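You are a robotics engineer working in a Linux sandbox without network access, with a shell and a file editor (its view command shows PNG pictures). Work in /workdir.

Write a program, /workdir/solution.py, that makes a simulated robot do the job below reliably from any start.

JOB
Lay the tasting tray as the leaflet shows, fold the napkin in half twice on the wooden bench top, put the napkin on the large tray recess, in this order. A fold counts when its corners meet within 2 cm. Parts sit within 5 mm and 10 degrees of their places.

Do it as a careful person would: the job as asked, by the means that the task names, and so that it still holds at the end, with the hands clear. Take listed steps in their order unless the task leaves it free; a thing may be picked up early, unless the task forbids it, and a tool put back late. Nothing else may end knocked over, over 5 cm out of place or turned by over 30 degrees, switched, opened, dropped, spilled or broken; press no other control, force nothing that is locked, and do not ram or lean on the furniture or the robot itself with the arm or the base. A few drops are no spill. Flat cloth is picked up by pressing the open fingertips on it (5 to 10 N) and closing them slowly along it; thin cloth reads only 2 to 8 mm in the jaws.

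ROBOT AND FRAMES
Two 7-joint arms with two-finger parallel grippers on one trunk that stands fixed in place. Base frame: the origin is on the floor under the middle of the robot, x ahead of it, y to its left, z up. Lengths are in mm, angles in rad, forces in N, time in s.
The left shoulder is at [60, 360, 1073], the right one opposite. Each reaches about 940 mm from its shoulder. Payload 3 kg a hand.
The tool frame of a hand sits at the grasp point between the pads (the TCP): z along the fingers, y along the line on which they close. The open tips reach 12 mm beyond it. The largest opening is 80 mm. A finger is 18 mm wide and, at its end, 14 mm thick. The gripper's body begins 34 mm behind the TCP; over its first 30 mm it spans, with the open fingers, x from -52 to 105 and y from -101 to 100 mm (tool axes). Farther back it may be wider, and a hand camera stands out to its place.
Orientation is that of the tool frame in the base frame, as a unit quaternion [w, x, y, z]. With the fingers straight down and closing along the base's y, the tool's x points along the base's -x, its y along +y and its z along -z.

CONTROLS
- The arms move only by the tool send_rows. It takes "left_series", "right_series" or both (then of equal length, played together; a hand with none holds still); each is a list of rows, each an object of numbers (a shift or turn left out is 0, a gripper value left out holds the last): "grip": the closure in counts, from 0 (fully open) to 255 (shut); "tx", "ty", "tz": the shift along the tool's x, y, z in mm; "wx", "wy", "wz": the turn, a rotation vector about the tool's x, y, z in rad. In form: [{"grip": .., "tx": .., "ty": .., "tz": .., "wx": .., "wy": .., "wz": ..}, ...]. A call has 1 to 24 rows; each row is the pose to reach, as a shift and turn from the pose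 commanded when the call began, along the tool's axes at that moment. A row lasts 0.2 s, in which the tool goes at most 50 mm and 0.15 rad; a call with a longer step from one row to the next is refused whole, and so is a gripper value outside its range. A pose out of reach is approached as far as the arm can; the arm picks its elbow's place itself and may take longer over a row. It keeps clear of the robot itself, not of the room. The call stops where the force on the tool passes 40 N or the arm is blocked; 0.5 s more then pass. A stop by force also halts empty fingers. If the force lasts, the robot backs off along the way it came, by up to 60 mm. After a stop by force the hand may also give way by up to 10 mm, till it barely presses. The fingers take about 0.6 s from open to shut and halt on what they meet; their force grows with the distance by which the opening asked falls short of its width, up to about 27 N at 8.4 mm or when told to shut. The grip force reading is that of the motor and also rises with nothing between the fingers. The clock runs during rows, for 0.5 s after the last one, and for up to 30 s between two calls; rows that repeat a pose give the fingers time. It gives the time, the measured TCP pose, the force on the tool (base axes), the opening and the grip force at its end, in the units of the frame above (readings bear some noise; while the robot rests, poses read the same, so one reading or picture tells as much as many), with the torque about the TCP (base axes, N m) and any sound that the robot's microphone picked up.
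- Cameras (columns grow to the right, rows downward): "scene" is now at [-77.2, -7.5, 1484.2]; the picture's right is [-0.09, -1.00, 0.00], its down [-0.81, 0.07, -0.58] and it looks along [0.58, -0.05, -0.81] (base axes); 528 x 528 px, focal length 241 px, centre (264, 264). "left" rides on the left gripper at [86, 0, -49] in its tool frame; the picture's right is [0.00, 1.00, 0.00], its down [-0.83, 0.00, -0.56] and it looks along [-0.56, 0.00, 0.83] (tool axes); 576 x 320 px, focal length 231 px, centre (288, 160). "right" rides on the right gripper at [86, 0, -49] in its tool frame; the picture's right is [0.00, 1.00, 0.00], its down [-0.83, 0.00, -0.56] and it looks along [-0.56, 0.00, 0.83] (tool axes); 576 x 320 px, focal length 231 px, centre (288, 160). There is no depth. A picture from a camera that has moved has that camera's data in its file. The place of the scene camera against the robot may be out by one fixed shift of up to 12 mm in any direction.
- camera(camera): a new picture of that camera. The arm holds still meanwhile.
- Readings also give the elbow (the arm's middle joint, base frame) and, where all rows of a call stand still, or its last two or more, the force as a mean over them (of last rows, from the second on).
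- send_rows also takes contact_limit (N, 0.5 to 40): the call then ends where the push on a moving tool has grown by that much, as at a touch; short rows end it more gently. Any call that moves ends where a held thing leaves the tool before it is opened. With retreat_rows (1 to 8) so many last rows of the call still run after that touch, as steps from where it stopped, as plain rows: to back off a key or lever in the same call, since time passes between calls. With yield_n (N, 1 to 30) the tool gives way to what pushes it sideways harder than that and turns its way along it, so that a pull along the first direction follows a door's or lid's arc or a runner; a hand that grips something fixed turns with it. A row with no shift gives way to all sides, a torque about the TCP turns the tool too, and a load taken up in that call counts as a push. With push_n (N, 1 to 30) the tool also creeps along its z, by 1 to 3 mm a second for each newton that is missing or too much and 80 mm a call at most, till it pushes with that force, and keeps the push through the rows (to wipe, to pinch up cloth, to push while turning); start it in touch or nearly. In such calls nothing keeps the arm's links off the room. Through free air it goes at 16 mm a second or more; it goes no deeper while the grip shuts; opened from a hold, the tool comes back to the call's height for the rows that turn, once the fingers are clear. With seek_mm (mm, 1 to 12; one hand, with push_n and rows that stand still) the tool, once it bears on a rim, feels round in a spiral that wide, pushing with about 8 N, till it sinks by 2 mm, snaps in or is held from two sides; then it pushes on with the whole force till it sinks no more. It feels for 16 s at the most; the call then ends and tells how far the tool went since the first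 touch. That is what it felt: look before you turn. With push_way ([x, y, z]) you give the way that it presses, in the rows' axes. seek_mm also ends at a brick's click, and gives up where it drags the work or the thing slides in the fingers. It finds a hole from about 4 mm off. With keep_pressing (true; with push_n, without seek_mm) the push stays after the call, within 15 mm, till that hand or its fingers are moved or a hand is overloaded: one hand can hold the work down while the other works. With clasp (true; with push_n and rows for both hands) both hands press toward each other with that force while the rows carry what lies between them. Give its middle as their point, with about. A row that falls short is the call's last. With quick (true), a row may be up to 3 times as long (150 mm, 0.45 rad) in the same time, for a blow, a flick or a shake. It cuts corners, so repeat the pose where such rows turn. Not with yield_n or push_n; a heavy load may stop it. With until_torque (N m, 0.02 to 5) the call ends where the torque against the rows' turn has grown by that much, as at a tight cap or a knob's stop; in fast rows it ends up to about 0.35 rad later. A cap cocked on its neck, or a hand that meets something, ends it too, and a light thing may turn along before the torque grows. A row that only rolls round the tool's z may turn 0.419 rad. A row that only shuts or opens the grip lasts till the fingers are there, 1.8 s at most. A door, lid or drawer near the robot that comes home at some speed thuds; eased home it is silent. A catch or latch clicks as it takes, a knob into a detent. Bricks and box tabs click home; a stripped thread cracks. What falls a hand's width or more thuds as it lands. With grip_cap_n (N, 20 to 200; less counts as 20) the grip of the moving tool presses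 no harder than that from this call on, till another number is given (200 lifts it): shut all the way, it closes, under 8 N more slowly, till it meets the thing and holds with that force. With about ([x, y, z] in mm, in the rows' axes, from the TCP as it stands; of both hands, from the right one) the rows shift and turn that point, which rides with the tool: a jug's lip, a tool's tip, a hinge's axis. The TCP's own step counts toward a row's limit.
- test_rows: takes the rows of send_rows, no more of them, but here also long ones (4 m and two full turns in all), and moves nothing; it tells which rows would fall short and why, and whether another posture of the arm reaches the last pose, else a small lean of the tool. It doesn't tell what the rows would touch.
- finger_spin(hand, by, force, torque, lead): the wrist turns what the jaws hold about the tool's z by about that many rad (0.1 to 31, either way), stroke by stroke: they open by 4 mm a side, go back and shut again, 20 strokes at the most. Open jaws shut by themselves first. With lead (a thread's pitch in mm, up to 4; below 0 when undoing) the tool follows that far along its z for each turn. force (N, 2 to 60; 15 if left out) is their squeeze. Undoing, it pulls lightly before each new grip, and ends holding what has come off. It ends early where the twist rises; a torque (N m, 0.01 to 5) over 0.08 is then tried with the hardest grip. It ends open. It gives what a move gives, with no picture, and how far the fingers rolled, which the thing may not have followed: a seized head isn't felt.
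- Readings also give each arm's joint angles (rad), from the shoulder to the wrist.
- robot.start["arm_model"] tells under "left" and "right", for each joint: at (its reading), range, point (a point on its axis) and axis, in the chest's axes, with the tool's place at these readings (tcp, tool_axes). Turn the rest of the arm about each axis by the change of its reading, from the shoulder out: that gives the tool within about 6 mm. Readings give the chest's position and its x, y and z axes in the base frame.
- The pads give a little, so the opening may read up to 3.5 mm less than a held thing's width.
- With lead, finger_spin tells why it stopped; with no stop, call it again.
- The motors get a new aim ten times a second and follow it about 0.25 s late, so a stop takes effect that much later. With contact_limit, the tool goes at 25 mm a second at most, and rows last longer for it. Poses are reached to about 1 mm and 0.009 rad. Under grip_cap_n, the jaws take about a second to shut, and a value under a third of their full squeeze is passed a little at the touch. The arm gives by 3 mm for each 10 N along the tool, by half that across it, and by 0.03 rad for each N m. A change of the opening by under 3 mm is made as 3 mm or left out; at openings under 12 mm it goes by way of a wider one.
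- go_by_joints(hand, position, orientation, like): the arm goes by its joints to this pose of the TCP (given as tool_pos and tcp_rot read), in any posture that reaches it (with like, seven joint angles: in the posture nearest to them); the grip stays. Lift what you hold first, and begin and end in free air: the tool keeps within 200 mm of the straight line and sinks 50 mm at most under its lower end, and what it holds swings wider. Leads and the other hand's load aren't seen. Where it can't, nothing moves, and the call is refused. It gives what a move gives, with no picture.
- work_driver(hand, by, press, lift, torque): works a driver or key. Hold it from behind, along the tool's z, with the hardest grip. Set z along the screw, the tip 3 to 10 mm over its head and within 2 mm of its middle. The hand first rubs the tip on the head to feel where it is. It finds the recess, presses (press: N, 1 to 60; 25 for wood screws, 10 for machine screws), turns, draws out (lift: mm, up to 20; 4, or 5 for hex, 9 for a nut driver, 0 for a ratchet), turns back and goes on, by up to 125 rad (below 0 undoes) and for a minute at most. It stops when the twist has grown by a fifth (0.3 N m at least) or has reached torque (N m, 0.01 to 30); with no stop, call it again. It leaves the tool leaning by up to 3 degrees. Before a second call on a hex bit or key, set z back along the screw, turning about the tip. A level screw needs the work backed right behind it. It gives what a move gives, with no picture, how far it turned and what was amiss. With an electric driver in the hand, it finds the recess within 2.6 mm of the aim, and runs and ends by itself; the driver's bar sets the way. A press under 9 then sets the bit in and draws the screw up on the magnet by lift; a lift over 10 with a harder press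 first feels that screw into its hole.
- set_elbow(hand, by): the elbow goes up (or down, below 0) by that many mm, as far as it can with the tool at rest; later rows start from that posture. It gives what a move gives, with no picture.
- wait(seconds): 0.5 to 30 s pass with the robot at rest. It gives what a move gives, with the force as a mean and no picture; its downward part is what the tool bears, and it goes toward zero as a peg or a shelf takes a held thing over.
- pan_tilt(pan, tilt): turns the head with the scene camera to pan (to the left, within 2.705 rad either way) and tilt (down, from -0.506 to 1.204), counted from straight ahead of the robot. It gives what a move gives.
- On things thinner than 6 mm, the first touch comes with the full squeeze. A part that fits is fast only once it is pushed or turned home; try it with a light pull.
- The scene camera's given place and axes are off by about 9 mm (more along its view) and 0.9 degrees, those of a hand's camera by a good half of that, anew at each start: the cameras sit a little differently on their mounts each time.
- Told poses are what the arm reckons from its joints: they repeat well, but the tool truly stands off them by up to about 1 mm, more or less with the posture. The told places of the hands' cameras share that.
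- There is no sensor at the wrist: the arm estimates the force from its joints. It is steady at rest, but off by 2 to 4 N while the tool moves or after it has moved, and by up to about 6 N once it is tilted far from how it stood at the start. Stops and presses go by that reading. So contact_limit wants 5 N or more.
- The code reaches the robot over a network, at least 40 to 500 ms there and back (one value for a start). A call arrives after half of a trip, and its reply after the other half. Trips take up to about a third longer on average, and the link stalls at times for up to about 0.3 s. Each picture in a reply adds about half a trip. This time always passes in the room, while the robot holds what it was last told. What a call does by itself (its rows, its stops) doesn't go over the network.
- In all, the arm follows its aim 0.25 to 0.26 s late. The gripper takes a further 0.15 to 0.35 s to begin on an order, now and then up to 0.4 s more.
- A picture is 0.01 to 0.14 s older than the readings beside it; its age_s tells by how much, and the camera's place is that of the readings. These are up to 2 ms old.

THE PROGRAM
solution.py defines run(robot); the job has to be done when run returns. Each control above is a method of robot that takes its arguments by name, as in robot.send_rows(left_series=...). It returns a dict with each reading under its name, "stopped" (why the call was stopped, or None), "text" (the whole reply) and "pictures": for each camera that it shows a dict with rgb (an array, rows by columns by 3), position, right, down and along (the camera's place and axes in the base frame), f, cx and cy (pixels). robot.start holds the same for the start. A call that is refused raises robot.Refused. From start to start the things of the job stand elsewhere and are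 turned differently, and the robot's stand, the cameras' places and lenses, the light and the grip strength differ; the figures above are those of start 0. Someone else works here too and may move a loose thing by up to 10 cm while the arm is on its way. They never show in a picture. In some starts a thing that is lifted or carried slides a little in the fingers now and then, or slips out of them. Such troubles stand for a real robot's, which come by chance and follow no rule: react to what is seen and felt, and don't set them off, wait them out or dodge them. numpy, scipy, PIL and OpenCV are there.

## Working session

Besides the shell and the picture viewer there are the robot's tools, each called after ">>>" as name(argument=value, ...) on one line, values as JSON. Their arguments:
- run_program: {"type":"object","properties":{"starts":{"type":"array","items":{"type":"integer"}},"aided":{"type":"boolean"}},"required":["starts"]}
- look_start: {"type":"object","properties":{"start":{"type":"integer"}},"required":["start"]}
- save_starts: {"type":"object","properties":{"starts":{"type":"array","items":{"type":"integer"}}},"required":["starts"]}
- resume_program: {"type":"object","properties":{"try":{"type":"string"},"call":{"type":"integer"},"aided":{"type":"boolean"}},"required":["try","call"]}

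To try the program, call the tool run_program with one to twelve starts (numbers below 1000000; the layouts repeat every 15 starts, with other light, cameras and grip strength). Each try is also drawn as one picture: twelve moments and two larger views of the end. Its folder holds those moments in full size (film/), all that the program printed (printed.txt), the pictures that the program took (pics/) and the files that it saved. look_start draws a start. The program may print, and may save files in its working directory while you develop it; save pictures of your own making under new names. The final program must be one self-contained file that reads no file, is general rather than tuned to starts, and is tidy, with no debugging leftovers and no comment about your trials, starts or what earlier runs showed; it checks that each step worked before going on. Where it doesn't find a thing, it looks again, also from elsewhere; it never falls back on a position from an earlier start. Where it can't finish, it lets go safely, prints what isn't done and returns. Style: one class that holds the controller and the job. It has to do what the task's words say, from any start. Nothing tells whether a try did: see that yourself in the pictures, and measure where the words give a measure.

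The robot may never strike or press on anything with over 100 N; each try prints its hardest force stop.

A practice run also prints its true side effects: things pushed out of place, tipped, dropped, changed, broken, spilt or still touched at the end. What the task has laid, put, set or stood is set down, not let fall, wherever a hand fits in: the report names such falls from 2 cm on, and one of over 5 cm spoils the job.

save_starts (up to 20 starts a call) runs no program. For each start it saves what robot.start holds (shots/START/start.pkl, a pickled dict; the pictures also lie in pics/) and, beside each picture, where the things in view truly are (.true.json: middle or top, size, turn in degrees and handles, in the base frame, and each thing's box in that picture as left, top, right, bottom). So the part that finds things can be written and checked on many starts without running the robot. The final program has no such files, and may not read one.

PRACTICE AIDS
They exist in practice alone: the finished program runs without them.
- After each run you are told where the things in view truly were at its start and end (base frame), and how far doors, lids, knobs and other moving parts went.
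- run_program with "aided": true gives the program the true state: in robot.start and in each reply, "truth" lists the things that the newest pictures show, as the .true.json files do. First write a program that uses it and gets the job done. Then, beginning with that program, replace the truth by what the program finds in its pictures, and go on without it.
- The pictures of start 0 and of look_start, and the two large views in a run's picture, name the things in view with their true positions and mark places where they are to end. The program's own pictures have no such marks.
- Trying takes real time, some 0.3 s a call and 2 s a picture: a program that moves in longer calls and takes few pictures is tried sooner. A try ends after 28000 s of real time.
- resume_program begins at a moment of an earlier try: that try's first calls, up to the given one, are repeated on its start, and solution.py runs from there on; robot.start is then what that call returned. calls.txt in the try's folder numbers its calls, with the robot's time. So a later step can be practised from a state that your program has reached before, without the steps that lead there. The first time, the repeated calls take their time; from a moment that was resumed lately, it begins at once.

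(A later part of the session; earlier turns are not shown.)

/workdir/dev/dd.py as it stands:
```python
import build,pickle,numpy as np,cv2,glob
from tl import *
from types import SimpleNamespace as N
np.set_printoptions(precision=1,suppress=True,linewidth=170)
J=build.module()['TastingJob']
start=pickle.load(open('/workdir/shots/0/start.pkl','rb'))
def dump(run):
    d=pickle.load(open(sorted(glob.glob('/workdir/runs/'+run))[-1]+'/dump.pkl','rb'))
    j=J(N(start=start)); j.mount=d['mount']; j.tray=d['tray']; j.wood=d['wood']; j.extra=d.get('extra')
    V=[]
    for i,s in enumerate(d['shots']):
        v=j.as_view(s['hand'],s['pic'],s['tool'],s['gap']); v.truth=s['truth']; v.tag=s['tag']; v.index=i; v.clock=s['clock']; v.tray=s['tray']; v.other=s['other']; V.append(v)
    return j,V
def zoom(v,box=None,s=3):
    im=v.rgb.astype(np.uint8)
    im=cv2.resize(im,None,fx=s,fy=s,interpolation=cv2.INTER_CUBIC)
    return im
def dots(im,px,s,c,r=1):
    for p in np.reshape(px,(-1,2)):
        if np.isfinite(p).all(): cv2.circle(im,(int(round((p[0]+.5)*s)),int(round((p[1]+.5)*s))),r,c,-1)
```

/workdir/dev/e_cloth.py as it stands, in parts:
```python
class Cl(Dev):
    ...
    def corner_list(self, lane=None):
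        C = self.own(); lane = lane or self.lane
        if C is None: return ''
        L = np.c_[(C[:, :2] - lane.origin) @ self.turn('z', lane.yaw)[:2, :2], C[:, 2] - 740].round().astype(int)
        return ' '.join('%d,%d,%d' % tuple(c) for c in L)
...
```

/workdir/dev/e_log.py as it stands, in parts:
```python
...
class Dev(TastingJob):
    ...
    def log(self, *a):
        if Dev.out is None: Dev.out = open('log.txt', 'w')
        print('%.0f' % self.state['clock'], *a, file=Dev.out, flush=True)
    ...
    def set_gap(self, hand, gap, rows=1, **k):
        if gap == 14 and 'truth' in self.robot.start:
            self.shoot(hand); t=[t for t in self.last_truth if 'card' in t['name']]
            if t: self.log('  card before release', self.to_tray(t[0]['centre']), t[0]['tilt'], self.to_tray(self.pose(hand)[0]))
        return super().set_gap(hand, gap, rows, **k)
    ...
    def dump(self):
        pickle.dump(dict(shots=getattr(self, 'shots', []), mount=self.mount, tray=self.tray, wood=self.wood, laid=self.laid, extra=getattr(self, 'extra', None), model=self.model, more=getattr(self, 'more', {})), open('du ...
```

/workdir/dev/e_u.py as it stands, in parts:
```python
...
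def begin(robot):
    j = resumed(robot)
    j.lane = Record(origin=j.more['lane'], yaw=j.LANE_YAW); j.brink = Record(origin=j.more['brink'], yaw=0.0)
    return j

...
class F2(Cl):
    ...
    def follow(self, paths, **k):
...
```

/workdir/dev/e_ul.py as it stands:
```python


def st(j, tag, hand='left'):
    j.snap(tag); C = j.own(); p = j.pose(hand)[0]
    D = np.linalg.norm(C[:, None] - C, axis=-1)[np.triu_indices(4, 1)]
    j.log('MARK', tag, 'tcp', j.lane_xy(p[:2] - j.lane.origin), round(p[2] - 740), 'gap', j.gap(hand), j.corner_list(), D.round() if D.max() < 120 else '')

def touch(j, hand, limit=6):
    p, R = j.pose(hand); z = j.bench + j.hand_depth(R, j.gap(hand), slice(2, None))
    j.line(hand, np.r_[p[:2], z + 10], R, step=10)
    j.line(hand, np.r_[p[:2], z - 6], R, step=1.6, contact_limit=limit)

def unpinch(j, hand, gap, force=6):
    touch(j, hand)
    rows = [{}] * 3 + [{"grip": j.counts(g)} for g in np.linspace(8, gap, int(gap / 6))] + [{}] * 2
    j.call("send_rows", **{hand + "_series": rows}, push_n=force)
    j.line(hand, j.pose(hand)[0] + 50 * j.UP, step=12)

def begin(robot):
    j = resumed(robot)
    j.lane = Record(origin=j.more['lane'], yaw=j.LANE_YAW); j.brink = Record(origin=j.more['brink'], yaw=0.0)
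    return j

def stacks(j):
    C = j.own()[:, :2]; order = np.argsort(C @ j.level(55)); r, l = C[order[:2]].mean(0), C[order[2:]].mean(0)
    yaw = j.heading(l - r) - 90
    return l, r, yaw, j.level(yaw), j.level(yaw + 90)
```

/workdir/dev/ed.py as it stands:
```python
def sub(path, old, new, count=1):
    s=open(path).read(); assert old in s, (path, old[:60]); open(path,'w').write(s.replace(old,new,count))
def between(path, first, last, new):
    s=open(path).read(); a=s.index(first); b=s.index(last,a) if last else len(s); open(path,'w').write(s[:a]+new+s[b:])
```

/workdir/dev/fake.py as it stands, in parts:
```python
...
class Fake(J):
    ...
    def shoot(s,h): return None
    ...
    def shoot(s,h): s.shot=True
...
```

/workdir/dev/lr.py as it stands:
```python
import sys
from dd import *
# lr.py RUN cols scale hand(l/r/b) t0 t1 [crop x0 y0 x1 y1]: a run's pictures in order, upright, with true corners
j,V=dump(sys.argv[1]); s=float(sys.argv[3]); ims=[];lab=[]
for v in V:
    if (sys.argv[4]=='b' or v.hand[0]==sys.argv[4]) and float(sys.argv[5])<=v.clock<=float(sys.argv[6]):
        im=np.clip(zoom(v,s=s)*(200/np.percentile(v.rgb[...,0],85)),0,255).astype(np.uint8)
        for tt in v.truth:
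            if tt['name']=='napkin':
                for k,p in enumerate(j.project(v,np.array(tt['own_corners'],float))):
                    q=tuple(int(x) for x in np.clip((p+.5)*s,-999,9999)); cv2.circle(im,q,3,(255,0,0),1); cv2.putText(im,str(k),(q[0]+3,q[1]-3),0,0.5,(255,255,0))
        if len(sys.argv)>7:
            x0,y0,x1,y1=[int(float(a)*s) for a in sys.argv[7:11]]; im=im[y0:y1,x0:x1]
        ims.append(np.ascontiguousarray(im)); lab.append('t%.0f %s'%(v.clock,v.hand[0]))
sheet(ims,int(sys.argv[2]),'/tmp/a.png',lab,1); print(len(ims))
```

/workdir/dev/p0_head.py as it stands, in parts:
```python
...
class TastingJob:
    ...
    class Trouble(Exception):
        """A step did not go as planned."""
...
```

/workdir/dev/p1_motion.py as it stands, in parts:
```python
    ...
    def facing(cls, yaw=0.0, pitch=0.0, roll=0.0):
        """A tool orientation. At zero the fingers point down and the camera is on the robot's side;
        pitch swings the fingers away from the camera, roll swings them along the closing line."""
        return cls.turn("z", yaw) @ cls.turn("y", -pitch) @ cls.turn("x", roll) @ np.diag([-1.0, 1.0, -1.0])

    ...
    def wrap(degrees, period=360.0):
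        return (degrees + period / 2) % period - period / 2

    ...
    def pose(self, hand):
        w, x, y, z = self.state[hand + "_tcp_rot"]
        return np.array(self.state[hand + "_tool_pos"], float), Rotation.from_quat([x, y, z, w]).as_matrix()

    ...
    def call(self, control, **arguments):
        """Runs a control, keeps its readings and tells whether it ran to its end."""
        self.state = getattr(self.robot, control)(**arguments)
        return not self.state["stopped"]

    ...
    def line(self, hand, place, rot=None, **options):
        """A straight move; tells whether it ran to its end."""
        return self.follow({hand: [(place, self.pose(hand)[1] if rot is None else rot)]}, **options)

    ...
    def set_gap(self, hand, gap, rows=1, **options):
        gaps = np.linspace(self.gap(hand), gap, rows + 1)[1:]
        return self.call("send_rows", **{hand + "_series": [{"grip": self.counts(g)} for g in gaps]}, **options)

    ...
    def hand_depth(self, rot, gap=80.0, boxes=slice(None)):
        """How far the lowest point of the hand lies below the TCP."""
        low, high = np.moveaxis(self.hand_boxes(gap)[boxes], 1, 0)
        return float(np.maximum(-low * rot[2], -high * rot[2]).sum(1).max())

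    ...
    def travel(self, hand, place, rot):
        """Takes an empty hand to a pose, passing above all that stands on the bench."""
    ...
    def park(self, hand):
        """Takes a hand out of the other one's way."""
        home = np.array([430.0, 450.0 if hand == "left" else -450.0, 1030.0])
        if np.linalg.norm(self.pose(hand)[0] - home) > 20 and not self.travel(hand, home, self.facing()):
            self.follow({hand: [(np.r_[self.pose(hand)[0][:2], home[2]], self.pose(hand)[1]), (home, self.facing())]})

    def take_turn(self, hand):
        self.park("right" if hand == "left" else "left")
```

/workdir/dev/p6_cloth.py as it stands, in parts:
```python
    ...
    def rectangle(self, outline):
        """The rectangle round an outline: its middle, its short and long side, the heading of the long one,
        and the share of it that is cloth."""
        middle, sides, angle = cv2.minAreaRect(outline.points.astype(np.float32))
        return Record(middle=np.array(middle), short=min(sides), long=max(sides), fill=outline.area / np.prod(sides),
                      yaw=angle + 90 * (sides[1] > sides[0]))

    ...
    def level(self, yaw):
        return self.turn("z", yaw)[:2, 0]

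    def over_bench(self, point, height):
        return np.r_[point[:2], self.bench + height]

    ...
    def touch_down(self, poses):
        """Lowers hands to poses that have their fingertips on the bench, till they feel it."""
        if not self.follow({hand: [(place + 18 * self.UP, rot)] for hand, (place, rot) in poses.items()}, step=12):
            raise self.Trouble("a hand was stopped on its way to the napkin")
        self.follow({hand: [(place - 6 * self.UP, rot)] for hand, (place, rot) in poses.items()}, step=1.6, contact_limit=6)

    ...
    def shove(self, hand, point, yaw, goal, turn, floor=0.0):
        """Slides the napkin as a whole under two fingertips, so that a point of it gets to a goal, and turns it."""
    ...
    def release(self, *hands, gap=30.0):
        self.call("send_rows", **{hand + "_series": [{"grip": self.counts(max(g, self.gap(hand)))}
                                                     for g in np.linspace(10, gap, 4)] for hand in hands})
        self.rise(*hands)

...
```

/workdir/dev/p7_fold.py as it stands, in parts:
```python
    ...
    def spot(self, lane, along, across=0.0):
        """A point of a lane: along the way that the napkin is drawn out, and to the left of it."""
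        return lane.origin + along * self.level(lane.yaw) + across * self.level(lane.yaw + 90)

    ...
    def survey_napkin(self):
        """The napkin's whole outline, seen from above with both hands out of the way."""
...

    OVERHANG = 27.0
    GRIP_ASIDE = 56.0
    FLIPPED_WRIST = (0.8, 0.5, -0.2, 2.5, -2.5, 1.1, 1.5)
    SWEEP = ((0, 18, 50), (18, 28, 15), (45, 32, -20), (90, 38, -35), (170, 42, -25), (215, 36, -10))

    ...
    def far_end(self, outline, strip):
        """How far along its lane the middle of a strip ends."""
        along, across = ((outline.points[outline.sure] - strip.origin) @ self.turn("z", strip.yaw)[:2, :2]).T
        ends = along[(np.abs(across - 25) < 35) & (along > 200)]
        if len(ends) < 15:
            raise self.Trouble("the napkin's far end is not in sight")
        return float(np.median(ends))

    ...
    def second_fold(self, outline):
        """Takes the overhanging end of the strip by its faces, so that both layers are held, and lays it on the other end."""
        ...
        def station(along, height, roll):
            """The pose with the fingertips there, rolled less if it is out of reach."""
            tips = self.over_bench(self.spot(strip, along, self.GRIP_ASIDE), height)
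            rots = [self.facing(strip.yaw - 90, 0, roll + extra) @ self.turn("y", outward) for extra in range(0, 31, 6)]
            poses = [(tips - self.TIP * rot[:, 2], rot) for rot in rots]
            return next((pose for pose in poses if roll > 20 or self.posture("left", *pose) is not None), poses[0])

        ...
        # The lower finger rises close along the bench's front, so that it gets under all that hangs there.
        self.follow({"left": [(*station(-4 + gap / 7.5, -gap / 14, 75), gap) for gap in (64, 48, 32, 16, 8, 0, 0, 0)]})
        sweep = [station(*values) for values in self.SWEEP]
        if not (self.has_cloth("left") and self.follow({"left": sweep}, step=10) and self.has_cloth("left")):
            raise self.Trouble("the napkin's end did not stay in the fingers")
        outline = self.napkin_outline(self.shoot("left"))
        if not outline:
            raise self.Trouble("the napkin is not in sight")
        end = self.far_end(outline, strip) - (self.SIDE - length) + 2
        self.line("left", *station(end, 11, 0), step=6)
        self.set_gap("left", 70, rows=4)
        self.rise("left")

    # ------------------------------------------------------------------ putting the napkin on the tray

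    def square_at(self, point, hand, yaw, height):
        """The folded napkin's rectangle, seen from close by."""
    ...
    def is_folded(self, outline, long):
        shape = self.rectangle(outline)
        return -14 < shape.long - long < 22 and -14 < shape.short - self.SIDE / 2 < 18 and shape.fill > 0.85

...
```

>>> resume_program(try="042_start1", call=139, aided=true)

```text
start 1: the program ran to its end; ended at 375 s after 51 calls; force stops 0; side effects: none; picture: runs/044_start1/film.png
truly, at the start (base frame, mm): tasting tray middle [841.0, -161.0, 747.0], turned -91.0 degrees; flavour card middle [689.0, 194.0, 773.0], turned -77.0 degrees; iced petit four middle [628.0, -146.0, 763.0], turned 91.0 degrees; iced petit four middle [603.0, 19.0, 761.0], turned -89.0 degrees; iced petit four middle [671.0, -231.0, 763.0], turned 85.0 degrees; iced petit four middle [628.0, -49.0, 763.0], turned 78.0 degrees; cake fork middle [594.0, -339.0, 746.0], turned 163.0 degrees; cake fork middle [692.0, -365.0, 746.0], turned 1.0 degrees; napkin middle [769.0, 231.0, 757.0], its own corners [[746.0, 321.0, 742.0], [732.0, 242.0, 749.0], [831.0, 117.0, 741.0], [781.0, 278.0, 761.0]], 25% lying open; wooden bench top top [874.0, 370.0, 740.0], turned -90.0 degrees; large tray recess top [843.0, -59.0, 749.0], turned -91.0 degrees; clothes peg middle [642.0, 395.0, 748.0], turned -10.0 degrees; sample plate middle [654.0, -90.0, 743.0], turned -91.0 degrees
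truly, at the end (base frame, mm): tasting tray middle [841.0, -161.0, 747.0], turned -91.0 degrees; flavour card middle [918.0, -264.0, 782.0], turned -91.0 degrees; iced petit four middle [628.0, -146.0, 763.0], turned 91.0 degrees; iced petit four middle [603.0, 19.0, 761.0], turned -89.0 degrees; iced petit four middle [671.0, -231.0, 763.0], turned 85.0 degrees; iced petit four middle [628.0, -49.0, 763.0], turned 78.0 degrees; cake fork middle [594.0, -339.0, 746.0], turned 163.0 degrees; cake fork middle [692.0, -365.0, 746.0], turned 1.0 degrees; napkin middle [759.0, 244.0, 747.0], its own corners [[834.0, 311.0, 758.0], [788.0, 306.0, 762.0], [844.0, 307.0, 741.0], [840.0, 307.0, 742.0]], 24% lying open; wooden bench top top [874.0, 370.0, 740.0], turned -90.0 degrees; large tray recess top [843.0, -59.0, 749.0], turned -91.0 degrees; clothes peg middle [642.0, 395.0, 748.0], turned -10.0 degrees; sample plate middle [654.0, -90.0, 743.0], turned -91.0 degrees
```

```bash
cd /workdir/dev; cat /workdir/runs/044_start1/log.txt | cut -c1-150;  python3 lr.py 044_start1 4 0.68 b 340 999
```

```text
303 MARK folded 304 True 320x150 fill 0.92 [6 6]
303 STEP second_fold
313 touch [(np.float64(2.2), 1.4)]
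324 MARK strip [550.  225.2] 2.5 len 277 -20,75,-9 -12,74,-25 285,70,1 279,70,2
344 MARK sweep [538.7 277.8 763.7] -21,75,30 -5,73,21 282,71,1 276,69,2
347 MARK sweep [562.5 279.7 779.8] 7,76,51 16,74,35 281,71,1 275,69,2
350 MARK sweep [596.5 279.7 782.6] 49,75,56 47,73,39 281,71,1 275,69,2
354 MARK sweep [645.1 282.8 789. ] 100,76,61 94,74,45 282,70,1 276,69,2
357 MARK sweep [721.4 286.2 792.2] 175,75,65 172,73,49 282,70,1 276,69,2
360 MARK sweep [764.7 288.1 787.8] 215,76,60 216,74,44 282,70,1 277,69,2
360 MARK far 277 gap 2.7 215,76,60 216,74,44 282,70,1 277,69,2
369 MARK f2 done 287,73,18 241,70,22 297,69,1 293,69,2
374 MARK square [-86. 296.] -1 159x153 [ 4 18 20 46 56 60] tray [ 840.9 -161.    -1.2]
374 MARK folded 152 True 159x153 fill 0.92 [ 4 18 20 46 56 60]
18
```

View /tmp/a.png

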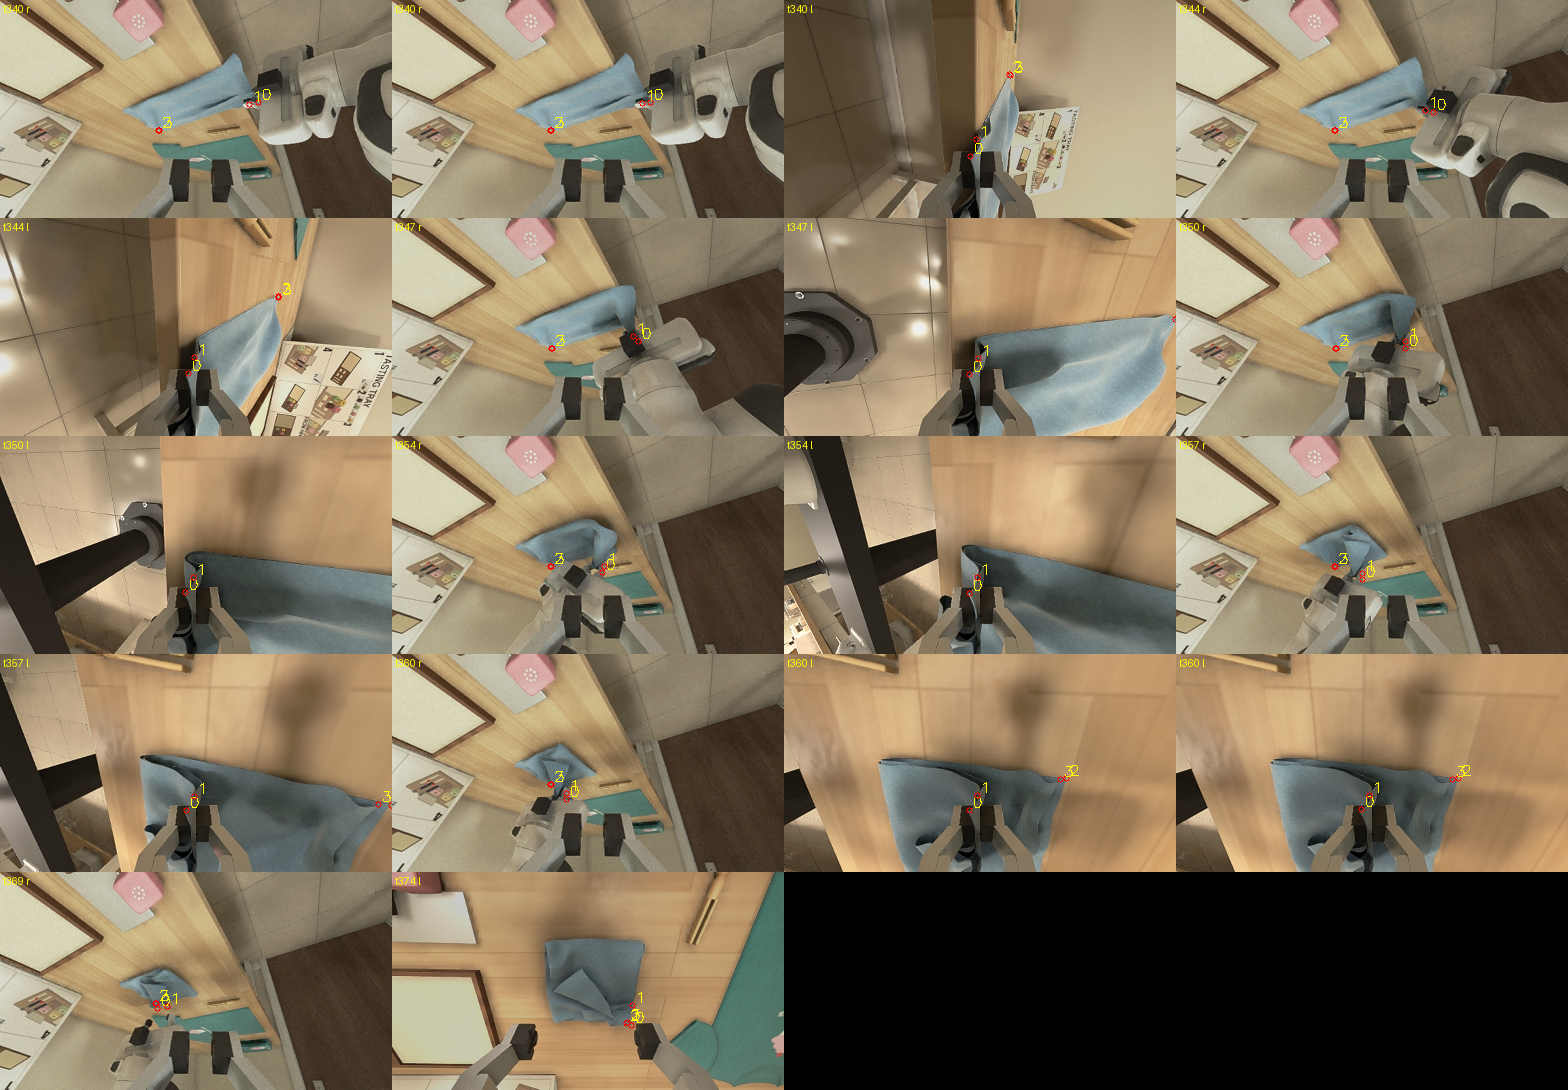

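```bash
cd /workdir/dev; python3 - <<'E'
from ed import *
sub('p7_fold.py','GRIP_ASIDE = 56.0','GRIP_ASIDE = 24.0')
sub('p7_fold.py','''        self.line("left", *station(end, 11, 0), step=6)
        self.set_gap("left", 70, rows=4)
        self.rise("left")
''','''        self.line("left", *station(end, 14, 0), step=6)
        self.release("left", gap=20)

    def fingertips_at(self, point, yaw, pitch, gap):
        rot = self.facing(yaw, pitch)
        return self.over_bench(point, self.hand_depth(rot, gap, slice(2, None))) - rot[:, 2] * [8, 8, 0], rot

    def smooth_corner(self, middle, yaw):
        """The right hand holds the folded napkin down at its closed corner, the left one strokes the open corner flat."""
        way = self.level(yaw)
        pin = self.fingertips_at(middle - 85 * way, yaw, 20, 8)
        stroke = [self.fingertips_at(middle + along * way, yaw - 180, pitch, 14) for along, pitch in ((10, 12), (135, 0))]
        for hand, gap, (place, rot) in (("right", 8, pin), ("left", 14, stroke[0])):
            self.set_gap(hand, gap)
            aside = np.r_[way, 0] * (60 if hand == "left" else 0)
            if not (self.travel(hand, place + 50 * self.UP + aside, rot) and self.line(hand, place + 30 * self.UP)):
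                raise self.Trouble("a hand was stopped on its way to the napkin")
            self.touch_down({hand: (place + 3 * self.UP, rot)})
            if hand == "right":
                self.call("send_rows", right_series=[{}] * 5, push_n=14, keep_pressing=True)
        lift = (self.pose("left")[0] - stroke[0][0]) * self.UP
        self.follow({"left": [(stroke[1][0] + lift, stroke[1][1])]}, step=5, push_n=4)
        self.rise("left")
        self.rise("right")
''')
E
cat e_ul.py - > e_u.py <<'E'

class F2(Cl):
    def rise(self, *hands):
        if self.state[hands[0] + '_finger_gap'] < 25 and hasattr(self, 'strip'):
            for h in hands: self.shoot(h)
            self.log('MARK before rise', hands, [(self.pose(h)[0], self.state[h + '_force']) for h in self.HANDS], self.corner_list(self.strip))
        super().rise(*hands)

def run(robot):
    j = begin(robot); j.__class__ = F2
    try:
        o = j.survey_napkin(); j.is_folded(o, 304)
        j.second_fold(o)
        o = j.square_at(j.spot(j.brink, 200, 45), 'left', 0, 4); j.is_folded(o, 152)
        sq = j.rectangle(o); goal = j.spot(j.brink, 120, 45)
        j.shove('left', sq.middle - [30, 0], -45, goal - [30, 0], 0)
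        o = j.square_at(goal, 'left', 0, 4); sq = j.rectangle(o); j.log(j.corner_list(j.strip))
        j.park('left')
        j.smooth_corner(sq.middle, j.wrap(sq.yaw, 90) + 45)
        j.take_turn('left'); j.set_gap('left', 80)
        o = j.square_at(goal, 'left', 0, 4); j.log(j.corner_list(j.strip))
    except Exception:
        j.log(traceback.format_exc())
    j.dump()
E
python3 mr.py x e_u.py 042_start1@139
```

```text
042_start1 (139, 290.8, 'camera')
```

>>> resume_program(try="042_start1", call=139, aided=true)

```text
start 1: the program ran to its end; ended at 434 s after 66 calls; force stops 1, the hardest at 40 N; side effects: none; picture: runs/045_start1/film.png
truly, at the start (base frame, mm): tasting tray middle [841.0, -161.0, 747.0], turned -91.0 degrees; flavour card middle [689.0, 194.0, 773.0], turned -77.0 degrees; iced petit four middle [628.0, -146.0, 763.0], turned 91.0 degrees; iced petit four middle [603.0, 19.0, 761.0], turned -89.0 degrees; iced petit four middle [671.0, -231.0, 763.0], turned 85.0 degrees; iced petit four middle [628.0, -49.0, 763.0], turned 78.0 degrees; cake fork middle [594.0, -339.0, 746.0], turned 163.0 degrees; cake fork middle [692.0, -365.0, 746.0], turned 1.0 degrees; napkin middle [769.0, 231.0, 757.0], its own corners [[746.0, 321.0, 742.0], [732.0, 242.0, 749.0], [831.0, 117.0, 741.0], [781.0, 278.0, 761.0]], 25% lying open; wooden bench top top [874.0, 370.0, 740.0], turned -90.0 degrees; large tray recess top [843.0, -59.0, 749.0], turned -91.0 degrees; clothes peg middle [642.0, 395.0, 748.0], turned -10.0 degrees; sample plate middle [654.0, -90.0, 743.0], turned -91.0 degrees
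truly, at the end (base frame, mm): tasting tray middle [841.0, -161.0, 747.0], turned -91.0 degrees; flavour card middle [918.0, -264.0, 782.0], turned -91.0 degrees; iced petit four middle [628.0, -146.0, 763.0], turned 91.0 degrees; iced petit four middle [603.0, 19.0, 761.0], turned -89.0 degrees; iced petit four middle [671.0, -231.0, 763.0], turned 85.0 degrees; iced petit four middle [628.0, -49.0, 763.0], turned 78.0 degrees; cake fork middle [594.0, -339.0, 746.0], turned 163.0 degrees; cake fork middle [692.0, -365.0, 746.0], turned 1.0 degrees; napkin middle [689.0, 238.0, 744.0], its own corners [[756.0, 311.0, 748.0], [752.0, 325.0, 744.0], [769.0, 307.0, 741.0], [766.0, 311.0, 741.0]], 25% lying open; wooden bench top top [874.0, 370.0, 740.0], turned -90.0 degrees; large tray recess top [843.0, -59.0, 749.0], turned -91.0 degrees; clothes peg middle [642.0, 395.0, 748.0], turned -10.0 degrees; sample plate middle [654.0, -90.0, 743.0], turned -91.0 degrees
```

```bash
cd /workdir/dev; cat /workdir/runs/045_start1/log.txt | cut -c1-230;  python3 lr.py 045_start1 3 1.6 b 335 999 130 20 450 260
```

```text
303 MARK folded 304 True 320x150 fill 0.92 [6 6]
303 STEP second_fold
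313 touch [(np.float64(2.2), 1.4)]
324 MARK strip [550.  223.5] 3.1 len 278 -19,77,-9 -11,76,-25 286,69,1 280,69,2
346 MARK far 275 gap 2.7 223,82,55 192,36,27 281,69,1 276,68,2
351 MARK before rise ('left',) [(array([799.5, 258.3, 765.3]), [0.1, 0.0, -0.4]), (array([ 429.8, -450. , 1030. ]), [0.4, -0.7, -0.7])] 273,81,29 220,54,12 290,68,1 287,68,2
354 MARK f2 done 289,76,7 270,71,35 290,68,1 287,68,2
359 MARK square [-86. 296.] 2 162x157 [ 3 10 10 35 38 40] tray [ 841.6 -160.8   -0.8]
359 MARK folded 152 True 162x157 fill 0.88 [ 3 10 10 35 38 40]
368 touch [(np.float64(10.2), -0.2)]
376 MARK square [-164.  284.] 1 162x156 [ 4 13 16 40 51 55] tray [ 841.6 -160.8   -0.8]
376 205,70,11 177,62,38 217,64,1 213,64,2
391 touch [(np.float64(-0.1), 0.9)]
393   card before release [  77.9 -102.1   33.2] 0 [-421.   604.9  281.3]
408 touch [(np.float64(-0.2), 1.2)]
415   STOP row 12 (left hand): F passed its limit  z [(752.3, [0.5, -0.6, -0.3])]
415 MARK before rise ('left',) [(array([772.1, 321.5, 752.3]), [0.5, -0.6, -0.3]), (array([624.7, 170.6, 757.5]), [-0.6, -1.4, 1.9])] 210,76,8 207,91,4 223,72,1 220,76,1
417 MARK before rise ('right',) [(array([771.8, 321.1, 801.6]), [2.2, -0.1, -1.4]), (array([624.8, 170.5, 757.6]), [-0.9, -1.4, 2.0])] 210,76,8 207,91,5 223,72,1 220,76,1
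433 MARK square [-162.  292.] 6 163x163 [ 5 12 15 15 20 25] tray [ 841.6 -160.8   -0.8]
433 210,76,8 207,91,4 223,72,1 220,76,1
8
```

View /tmp/a.png

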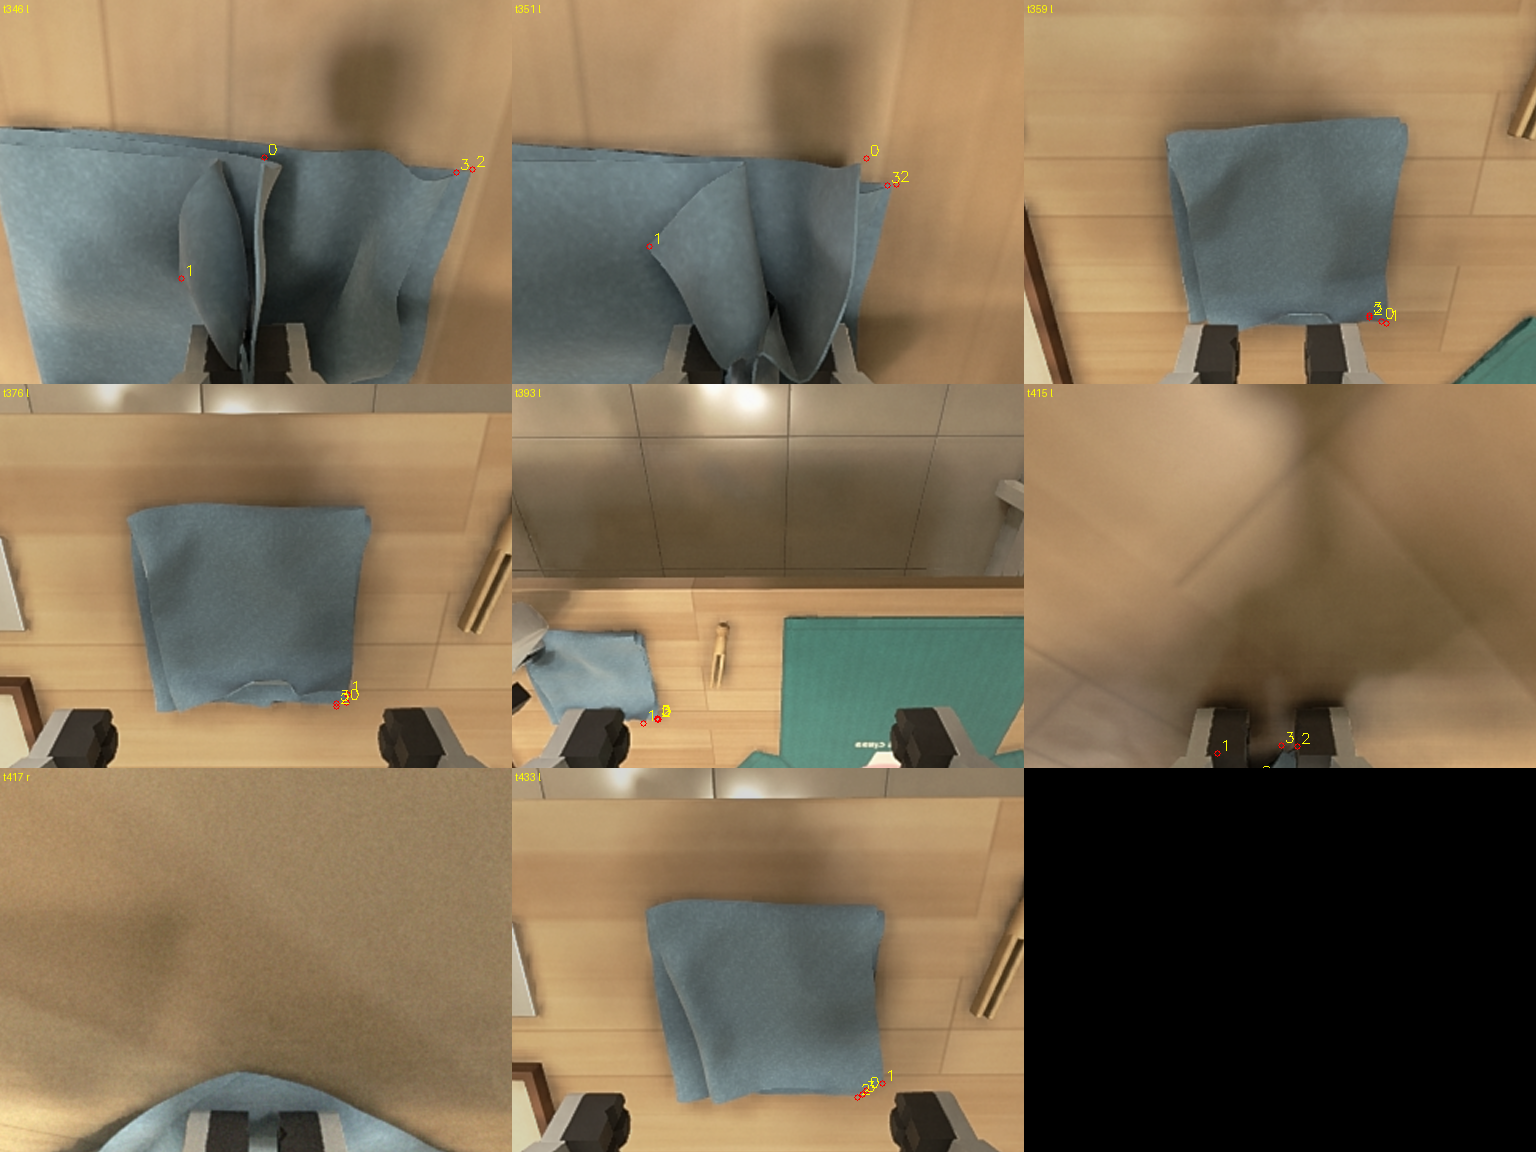

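```bash
cd /workdir/dev; grep -h "MARK strip" /workdir/runs/03[6-9]*/log.txt | cut -c1-120; python3 - <<'E'
from ed import *
sub('p7_fold.py','GRIP_ASIDE = 24.0','GRIP_ASIDE = 32.0')
sub('p7_fold.py','OVERHANG = 27.0','OVERHANG = 18.0')
sub('p7_fold.py','((0, 18, 50), (18, 28, 15), (45, 32, -20), (90, 38, -35), (170, 42, -25), (215, 36, -10))','((2, 14, 45), (16, 22, 5), (40, 28, -30), (90, 36, -38), (170, 42, -28), (215, 38, -15))')
s=open('p7_fold.py').read()
a=s.index('        end = self.far_end(outline, strip) - (self.SIDE - length) + 2'); b=s.index('    # ------------------------------------------------------------------ putting the napkin on the tray')
open('old6_wipe.txt','w').write(s[a:b])
s=s[:a]+'''        far = self.far_end(outline, strip)
        end = far - (self.SIDE - length) - 14
        self.follow({"left": [station(end - 3, 32, -10), station(end, 14, -5)]}, step=6)
        self.release("left", gap=20)
        self.flatten_corner("left", self.spot(strip, far, self.SIDE / 4), strip.yaw + 45, -90)

    def flatten_corner(self, hand, tip, way, turn):
        """Strokes a corner that may stand up outwards, just clear of the cloth, and presses it flat."""
        rot = self.facing(way + turn)
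        first, last = (self.over_bench(tip - back * self.level(way), self.TIP) for back in (80, 26))
        self.set_gap(hand, 6)
        self.follow({hand: [(first + 45 * self.UP, rot), (first + 11 * self.UP, rot)]}, step=12)
        self.follow({hand: [(last + 9 * self.UP, rot)]}, step=6)
        self.follow({hand: [(last - 5 * self.UP, rot)]}, step=1.6, contact_limit=8)
        self.rise(hand)

'''+s[b:]
open('p7_fold.py','w').write(s)
sub('p7_fold.py','strip.yaw + 45, -90)','strip.yaw + 45, -180)')
E
sed -i 's/if gap == 14 and/if gap == 14 and self.lane is None and/' e_log.py
cat e_ul.py - > e_u.py <<'E'

class F2(Cl):
    def rise(self, *hands):
        if self.state[hands[0] + '_finger_gap'] < 25 and hasattr(self, 'strip'):
            for h in hands: self.shoot(h)
            self.log('MARK before rise', self.pose('left')[0], self.corner_list(self.strip))
            super().rise(*hands); self.shoot(hands[0]); self.log('MARK after', self.corner_list(self.strip))
        else: super().rise(*hands)
    def follow(self, paths, **k):
        if k.get('step') == 10 and len(paths.get('left', [])) == len(self.SWEEP):
            self.shoot('left'); self.log('MARK gripped', self.gap('left'), self.corner_list(self.strip))
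            for p in (paths['left'][:1], paths['left'][1:3], paths['left'][3:]):
                ok = super().follow({'left': p}, **k); self.shoot('left')
                self.log('MARK sweep', self.pose('left')[0], self.corner_list(self.strip))
            return ok
        return super().follow(paths, **k)

def run(robot):
    j = begin(robot); j.__class__ = F2
    try:
        o = j.survey_napkin(); j.is_folded(o, 304)
        j.second_fold(o); j.set_gap('left', 80)
        o = j.square_at(j.spot(j.brink, 200, 45), 'left', 0, 4); j.is_folded(o, 152)
    except Exception:
        j.log(traceback.format_exc())
    j.dump()
E
python3 mr.py x e_u.py 042_start1@139
```

```text
468 MARK strip [550.9 174.7] 2.0 len 276 -10,76,-32 -28,75,-10 272,81,1 278,73,1
434 MARK strip [551.2 198.6] 1.5 len 276 278,67,4 -17,68,-32 -28,73,-14 265,73,1
464 MARK strip [551.2 198.4] 0.0 len 268 271,68,4 -11,66,-38 -31,73,-22 258,73,1
482 MARK strip [551.3 195.5] 0.6 len 271 272,68,4 -12,67,-36 -28,75,-19 260,73,1
512 MARK strip [551.2 197.7] 0.0 len 268 270,66,4 -12,64,-39 -29,74,-25 257,71,1
529 MARK strip [551.3 196.1] 0.0 len 269 272,68,4 -10,65,-37 -29,75,-21 258,73,1
558 MARK strip [551.3 196.7] -0.1 len 268 270,67,4 -11,65,-39 -28,76,-26 258,72,1
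576 MARK strip [551.3 195.2] -0.0 len 270 272,68,4 -10,65,-37 -28,76,-21 258,73,1
389 MARK strip [550.4 170.3] 1.0 len 278 284,65,2 -24,68,-15 -24,76,-6 277,74,6
710 MARK strip [550.1 156.3] 1.4 len 279 278,75,5 277,76,6 -29,75,0 -24,59,-26
042_start1 (139, 290.8, 'camera')
```

>>> resume_program(try="042_start1", call=139, aided=true)

```text
start 1: the program ran to its end; ended at 382 s after 46 calls; force stops 0; side effects: none; picture: runs/046_start1/film.png
truly, at the start (base frame, mm): tasting tray middle [841.0, -161.0, 747.0], turned -91.0 degrees; flavour card middle [689.0, 194.0, 773.0], turned -77.0 degrees; iced petit four middle [628.0, -146.0, 763.0], turned 91.0 degrees; iced petit four middle [603.0, 19.0, 761.0], turned -89.0 degrees; iced petit four middle [671.0, -231.0, 763.0], turned 85.0 degrees; iced petit four middle [628.0, -49.0, 763.0], turned 78.0 degrees; cake fork middle [594.0, -339.0, 746.0], turned 163.0 degrees; cake fork middle [692.0, -365.0, 746.0], turned 1.0 degrees; napkin middle [769.0, 231.0, 757.0], its own corners [[746.0, 321.0, 742.0], [732.0, 242.0, 749.0], [831.0, 117.0, 741.0], [781.0, 278.0, 761.0]], 25% lying open; wooden bench top top [874.0, 370.0, 740.0], turned -90.0 degrees; large tray recess top [843.0, -59.0, 749.0], turned -91.0 degrees; clothes peg middle [642.0, 395.0, 748.0], turned -10.0 degrees; sample plate middle [654.0, -90.0, 743.0], turned -91.0 degrees
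truly, at the end (base frame, mm): tasting tray middle [841.0, -161.0, 747.0], turned -91.0 degrees; flavour card middle [918.0, -264.0, 782.0], turned -91.0 degrees; iced petit four middle [628.0, -146.0, 763.0], turned 91.0 degrees; iced petit four middle [603.0, 19.0, 761.0], turned -89.0 degrees; iced petit four middle [671.0, -231.0, 763.0], turned 85.0 degrees; iced petit four middle [628.0, -49.0, 763.0], turned 78.0 degrees; cake fork middle [594.0, -339.0, 746.0], turned 163.0 degrees; cake fork middle [692.0, -365.0, 746.0], turned 1.0 degrees; napkin middle [762.0, 240.0, 746.0], its own corners [[829.0, 316.0, 746.0], [829.0, 314.0, 747.0], [839.0, 306.0, 741.0], [838.0, 305.0, 742.0]], 24% lying open; wooden bench top top [874.0, 370.0, 740.0], turned -90.0 degrees; large tray recess top [843.0, -59.0, 749.0], turned -91.0 degrees; clothes peg middle [642.0, 395.0, 748.0], turned -10.0 degrees; sample plate middle [654.0, -90.0, 743.0], turned -91.0 degrees
```

```bash
cd /workdir/dev; cat /workdir/runs/046_start1/log.txt | cut -c1-130;  python3 lr.py 046_start1 4 1.2 b 325 999 130 20 450 260
```

```text
303 MARK folded 304 True 321x150 fill 0.92 [6 6]
303 STEP second_fold
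313 touch [(np.float64(2.2), -0.3)]
324 MARK strip [550. 224.] 2.6 len 286 -12,76,-3 -17,77,-6 293,70,1 287,69,2
338 MARK gripped 3.0 -16,80,4 -22,76,-2 292,69,1 286,68,2
340 MARK sweep [542.5 252.9 760.6] -16,77,13 -23,70,8 292,69,1 286,68,2
344 MARK sweep [593.2 255.3 778.7] 39,78,43 40,75,49 292,69,1 286,68,2
349 MARK sweep [767.8 263.6 789.1] 219,80,48 212,76,58 292,69,1 287,68,2
349 MARK far 287 gap 3.0 219,80,48 212,76,58 292,69,1 287,68,2
355 MARK before rise [803.6 264.6 765.9] 270,79,25 262,75,37 292,70,1 288,69,2
358 MARK after 282,77,10 283,74,12 292,70,1 288,70,2
364 elbow l [-0.2  1.   0.4] [-0.1  1.   0.3]
370 MARK before rise [816.4 294.  756.1] 283,79,3 284,78,3 292,69,1 291,68,1
372 MARK after 283,79,6 283,77,7 292,69,1 291,68,2
372 MARK f2 done 283,79,6 283,77,7 292,69,1 291,68,2
381 MARK square [-86. 294.] 4 159x154 [ 2  2 14 14 15 15] tray [ 840.9 -161.    -1.2]
381 MARK folded 152 True 159x154 fill 0.93 [ 2  2 14 14 15 15]
10
```

View /tmp/a.png

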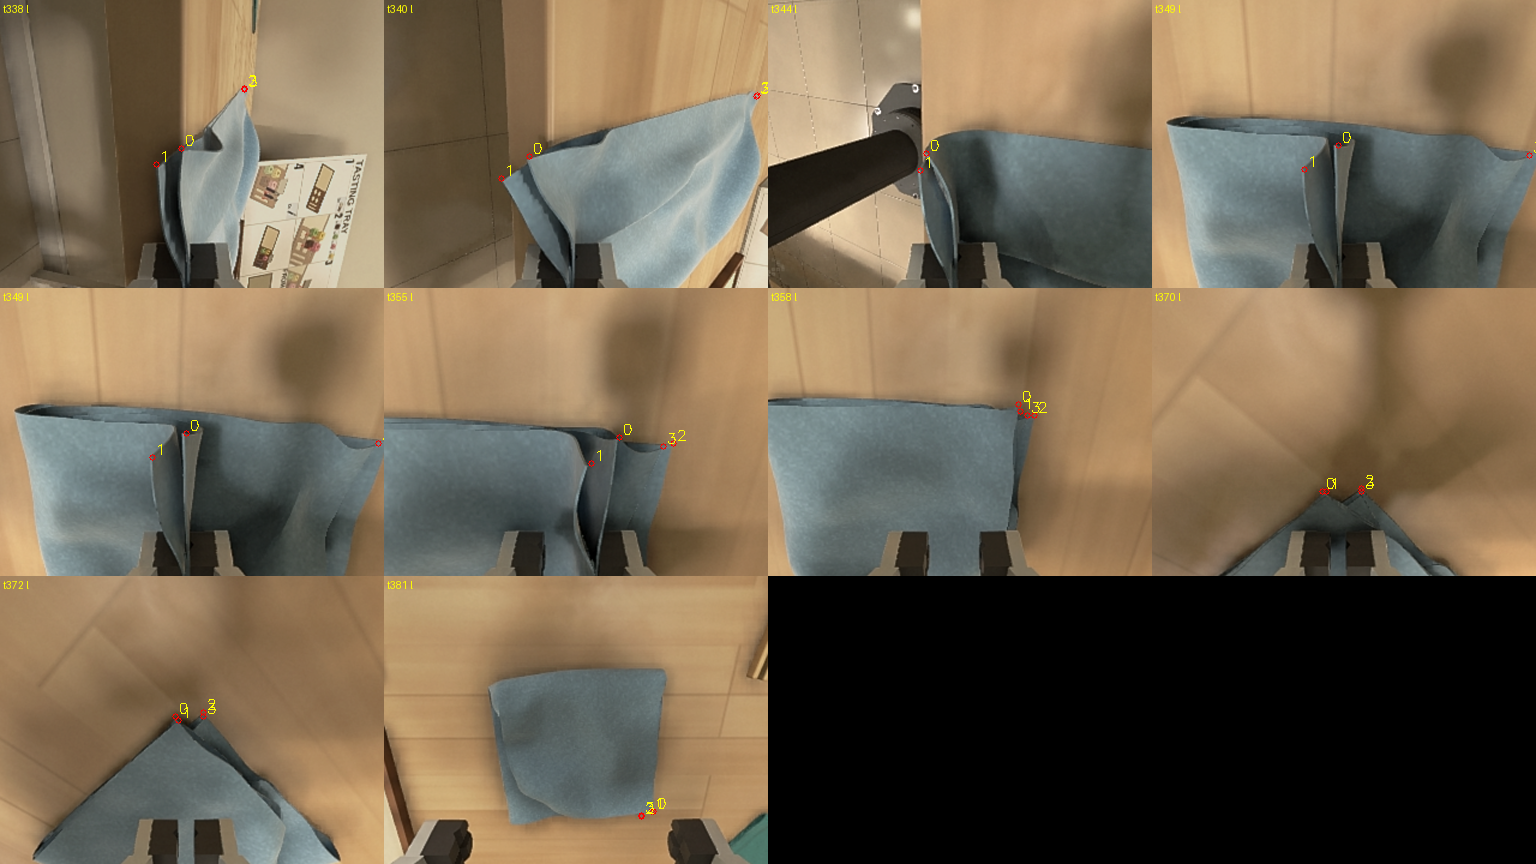

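```bash
cd /workdir/dev; python3 lr.py 046_start1 1 4 b 380 999 190 60 380 240; cp /tmp/a.png /tmp/b.png; python3 lr.py 046_start1 2 1.3 b 348 359; python3 -c "
import cv2,numpy as np
a=cv2.imread('/tmp/a.png');b=cv2.imread('/tmp/b.png');b=cv2.resize(b,None,fx=.7,fy=.7)
c=np.zeros((a.shape[0]+b.shape[0],max(a.shape[1],b.shape[1]),3),np.uint8);c[:a.shape[0],:a.shape[1]]=a;c[a.shape[0]:,:b.shape[1]]=b;cv2.imwrite('/tmp/a.png',cv2.resize(c,None,fx=.75,fy=.75))"
```

```text
1
4
```

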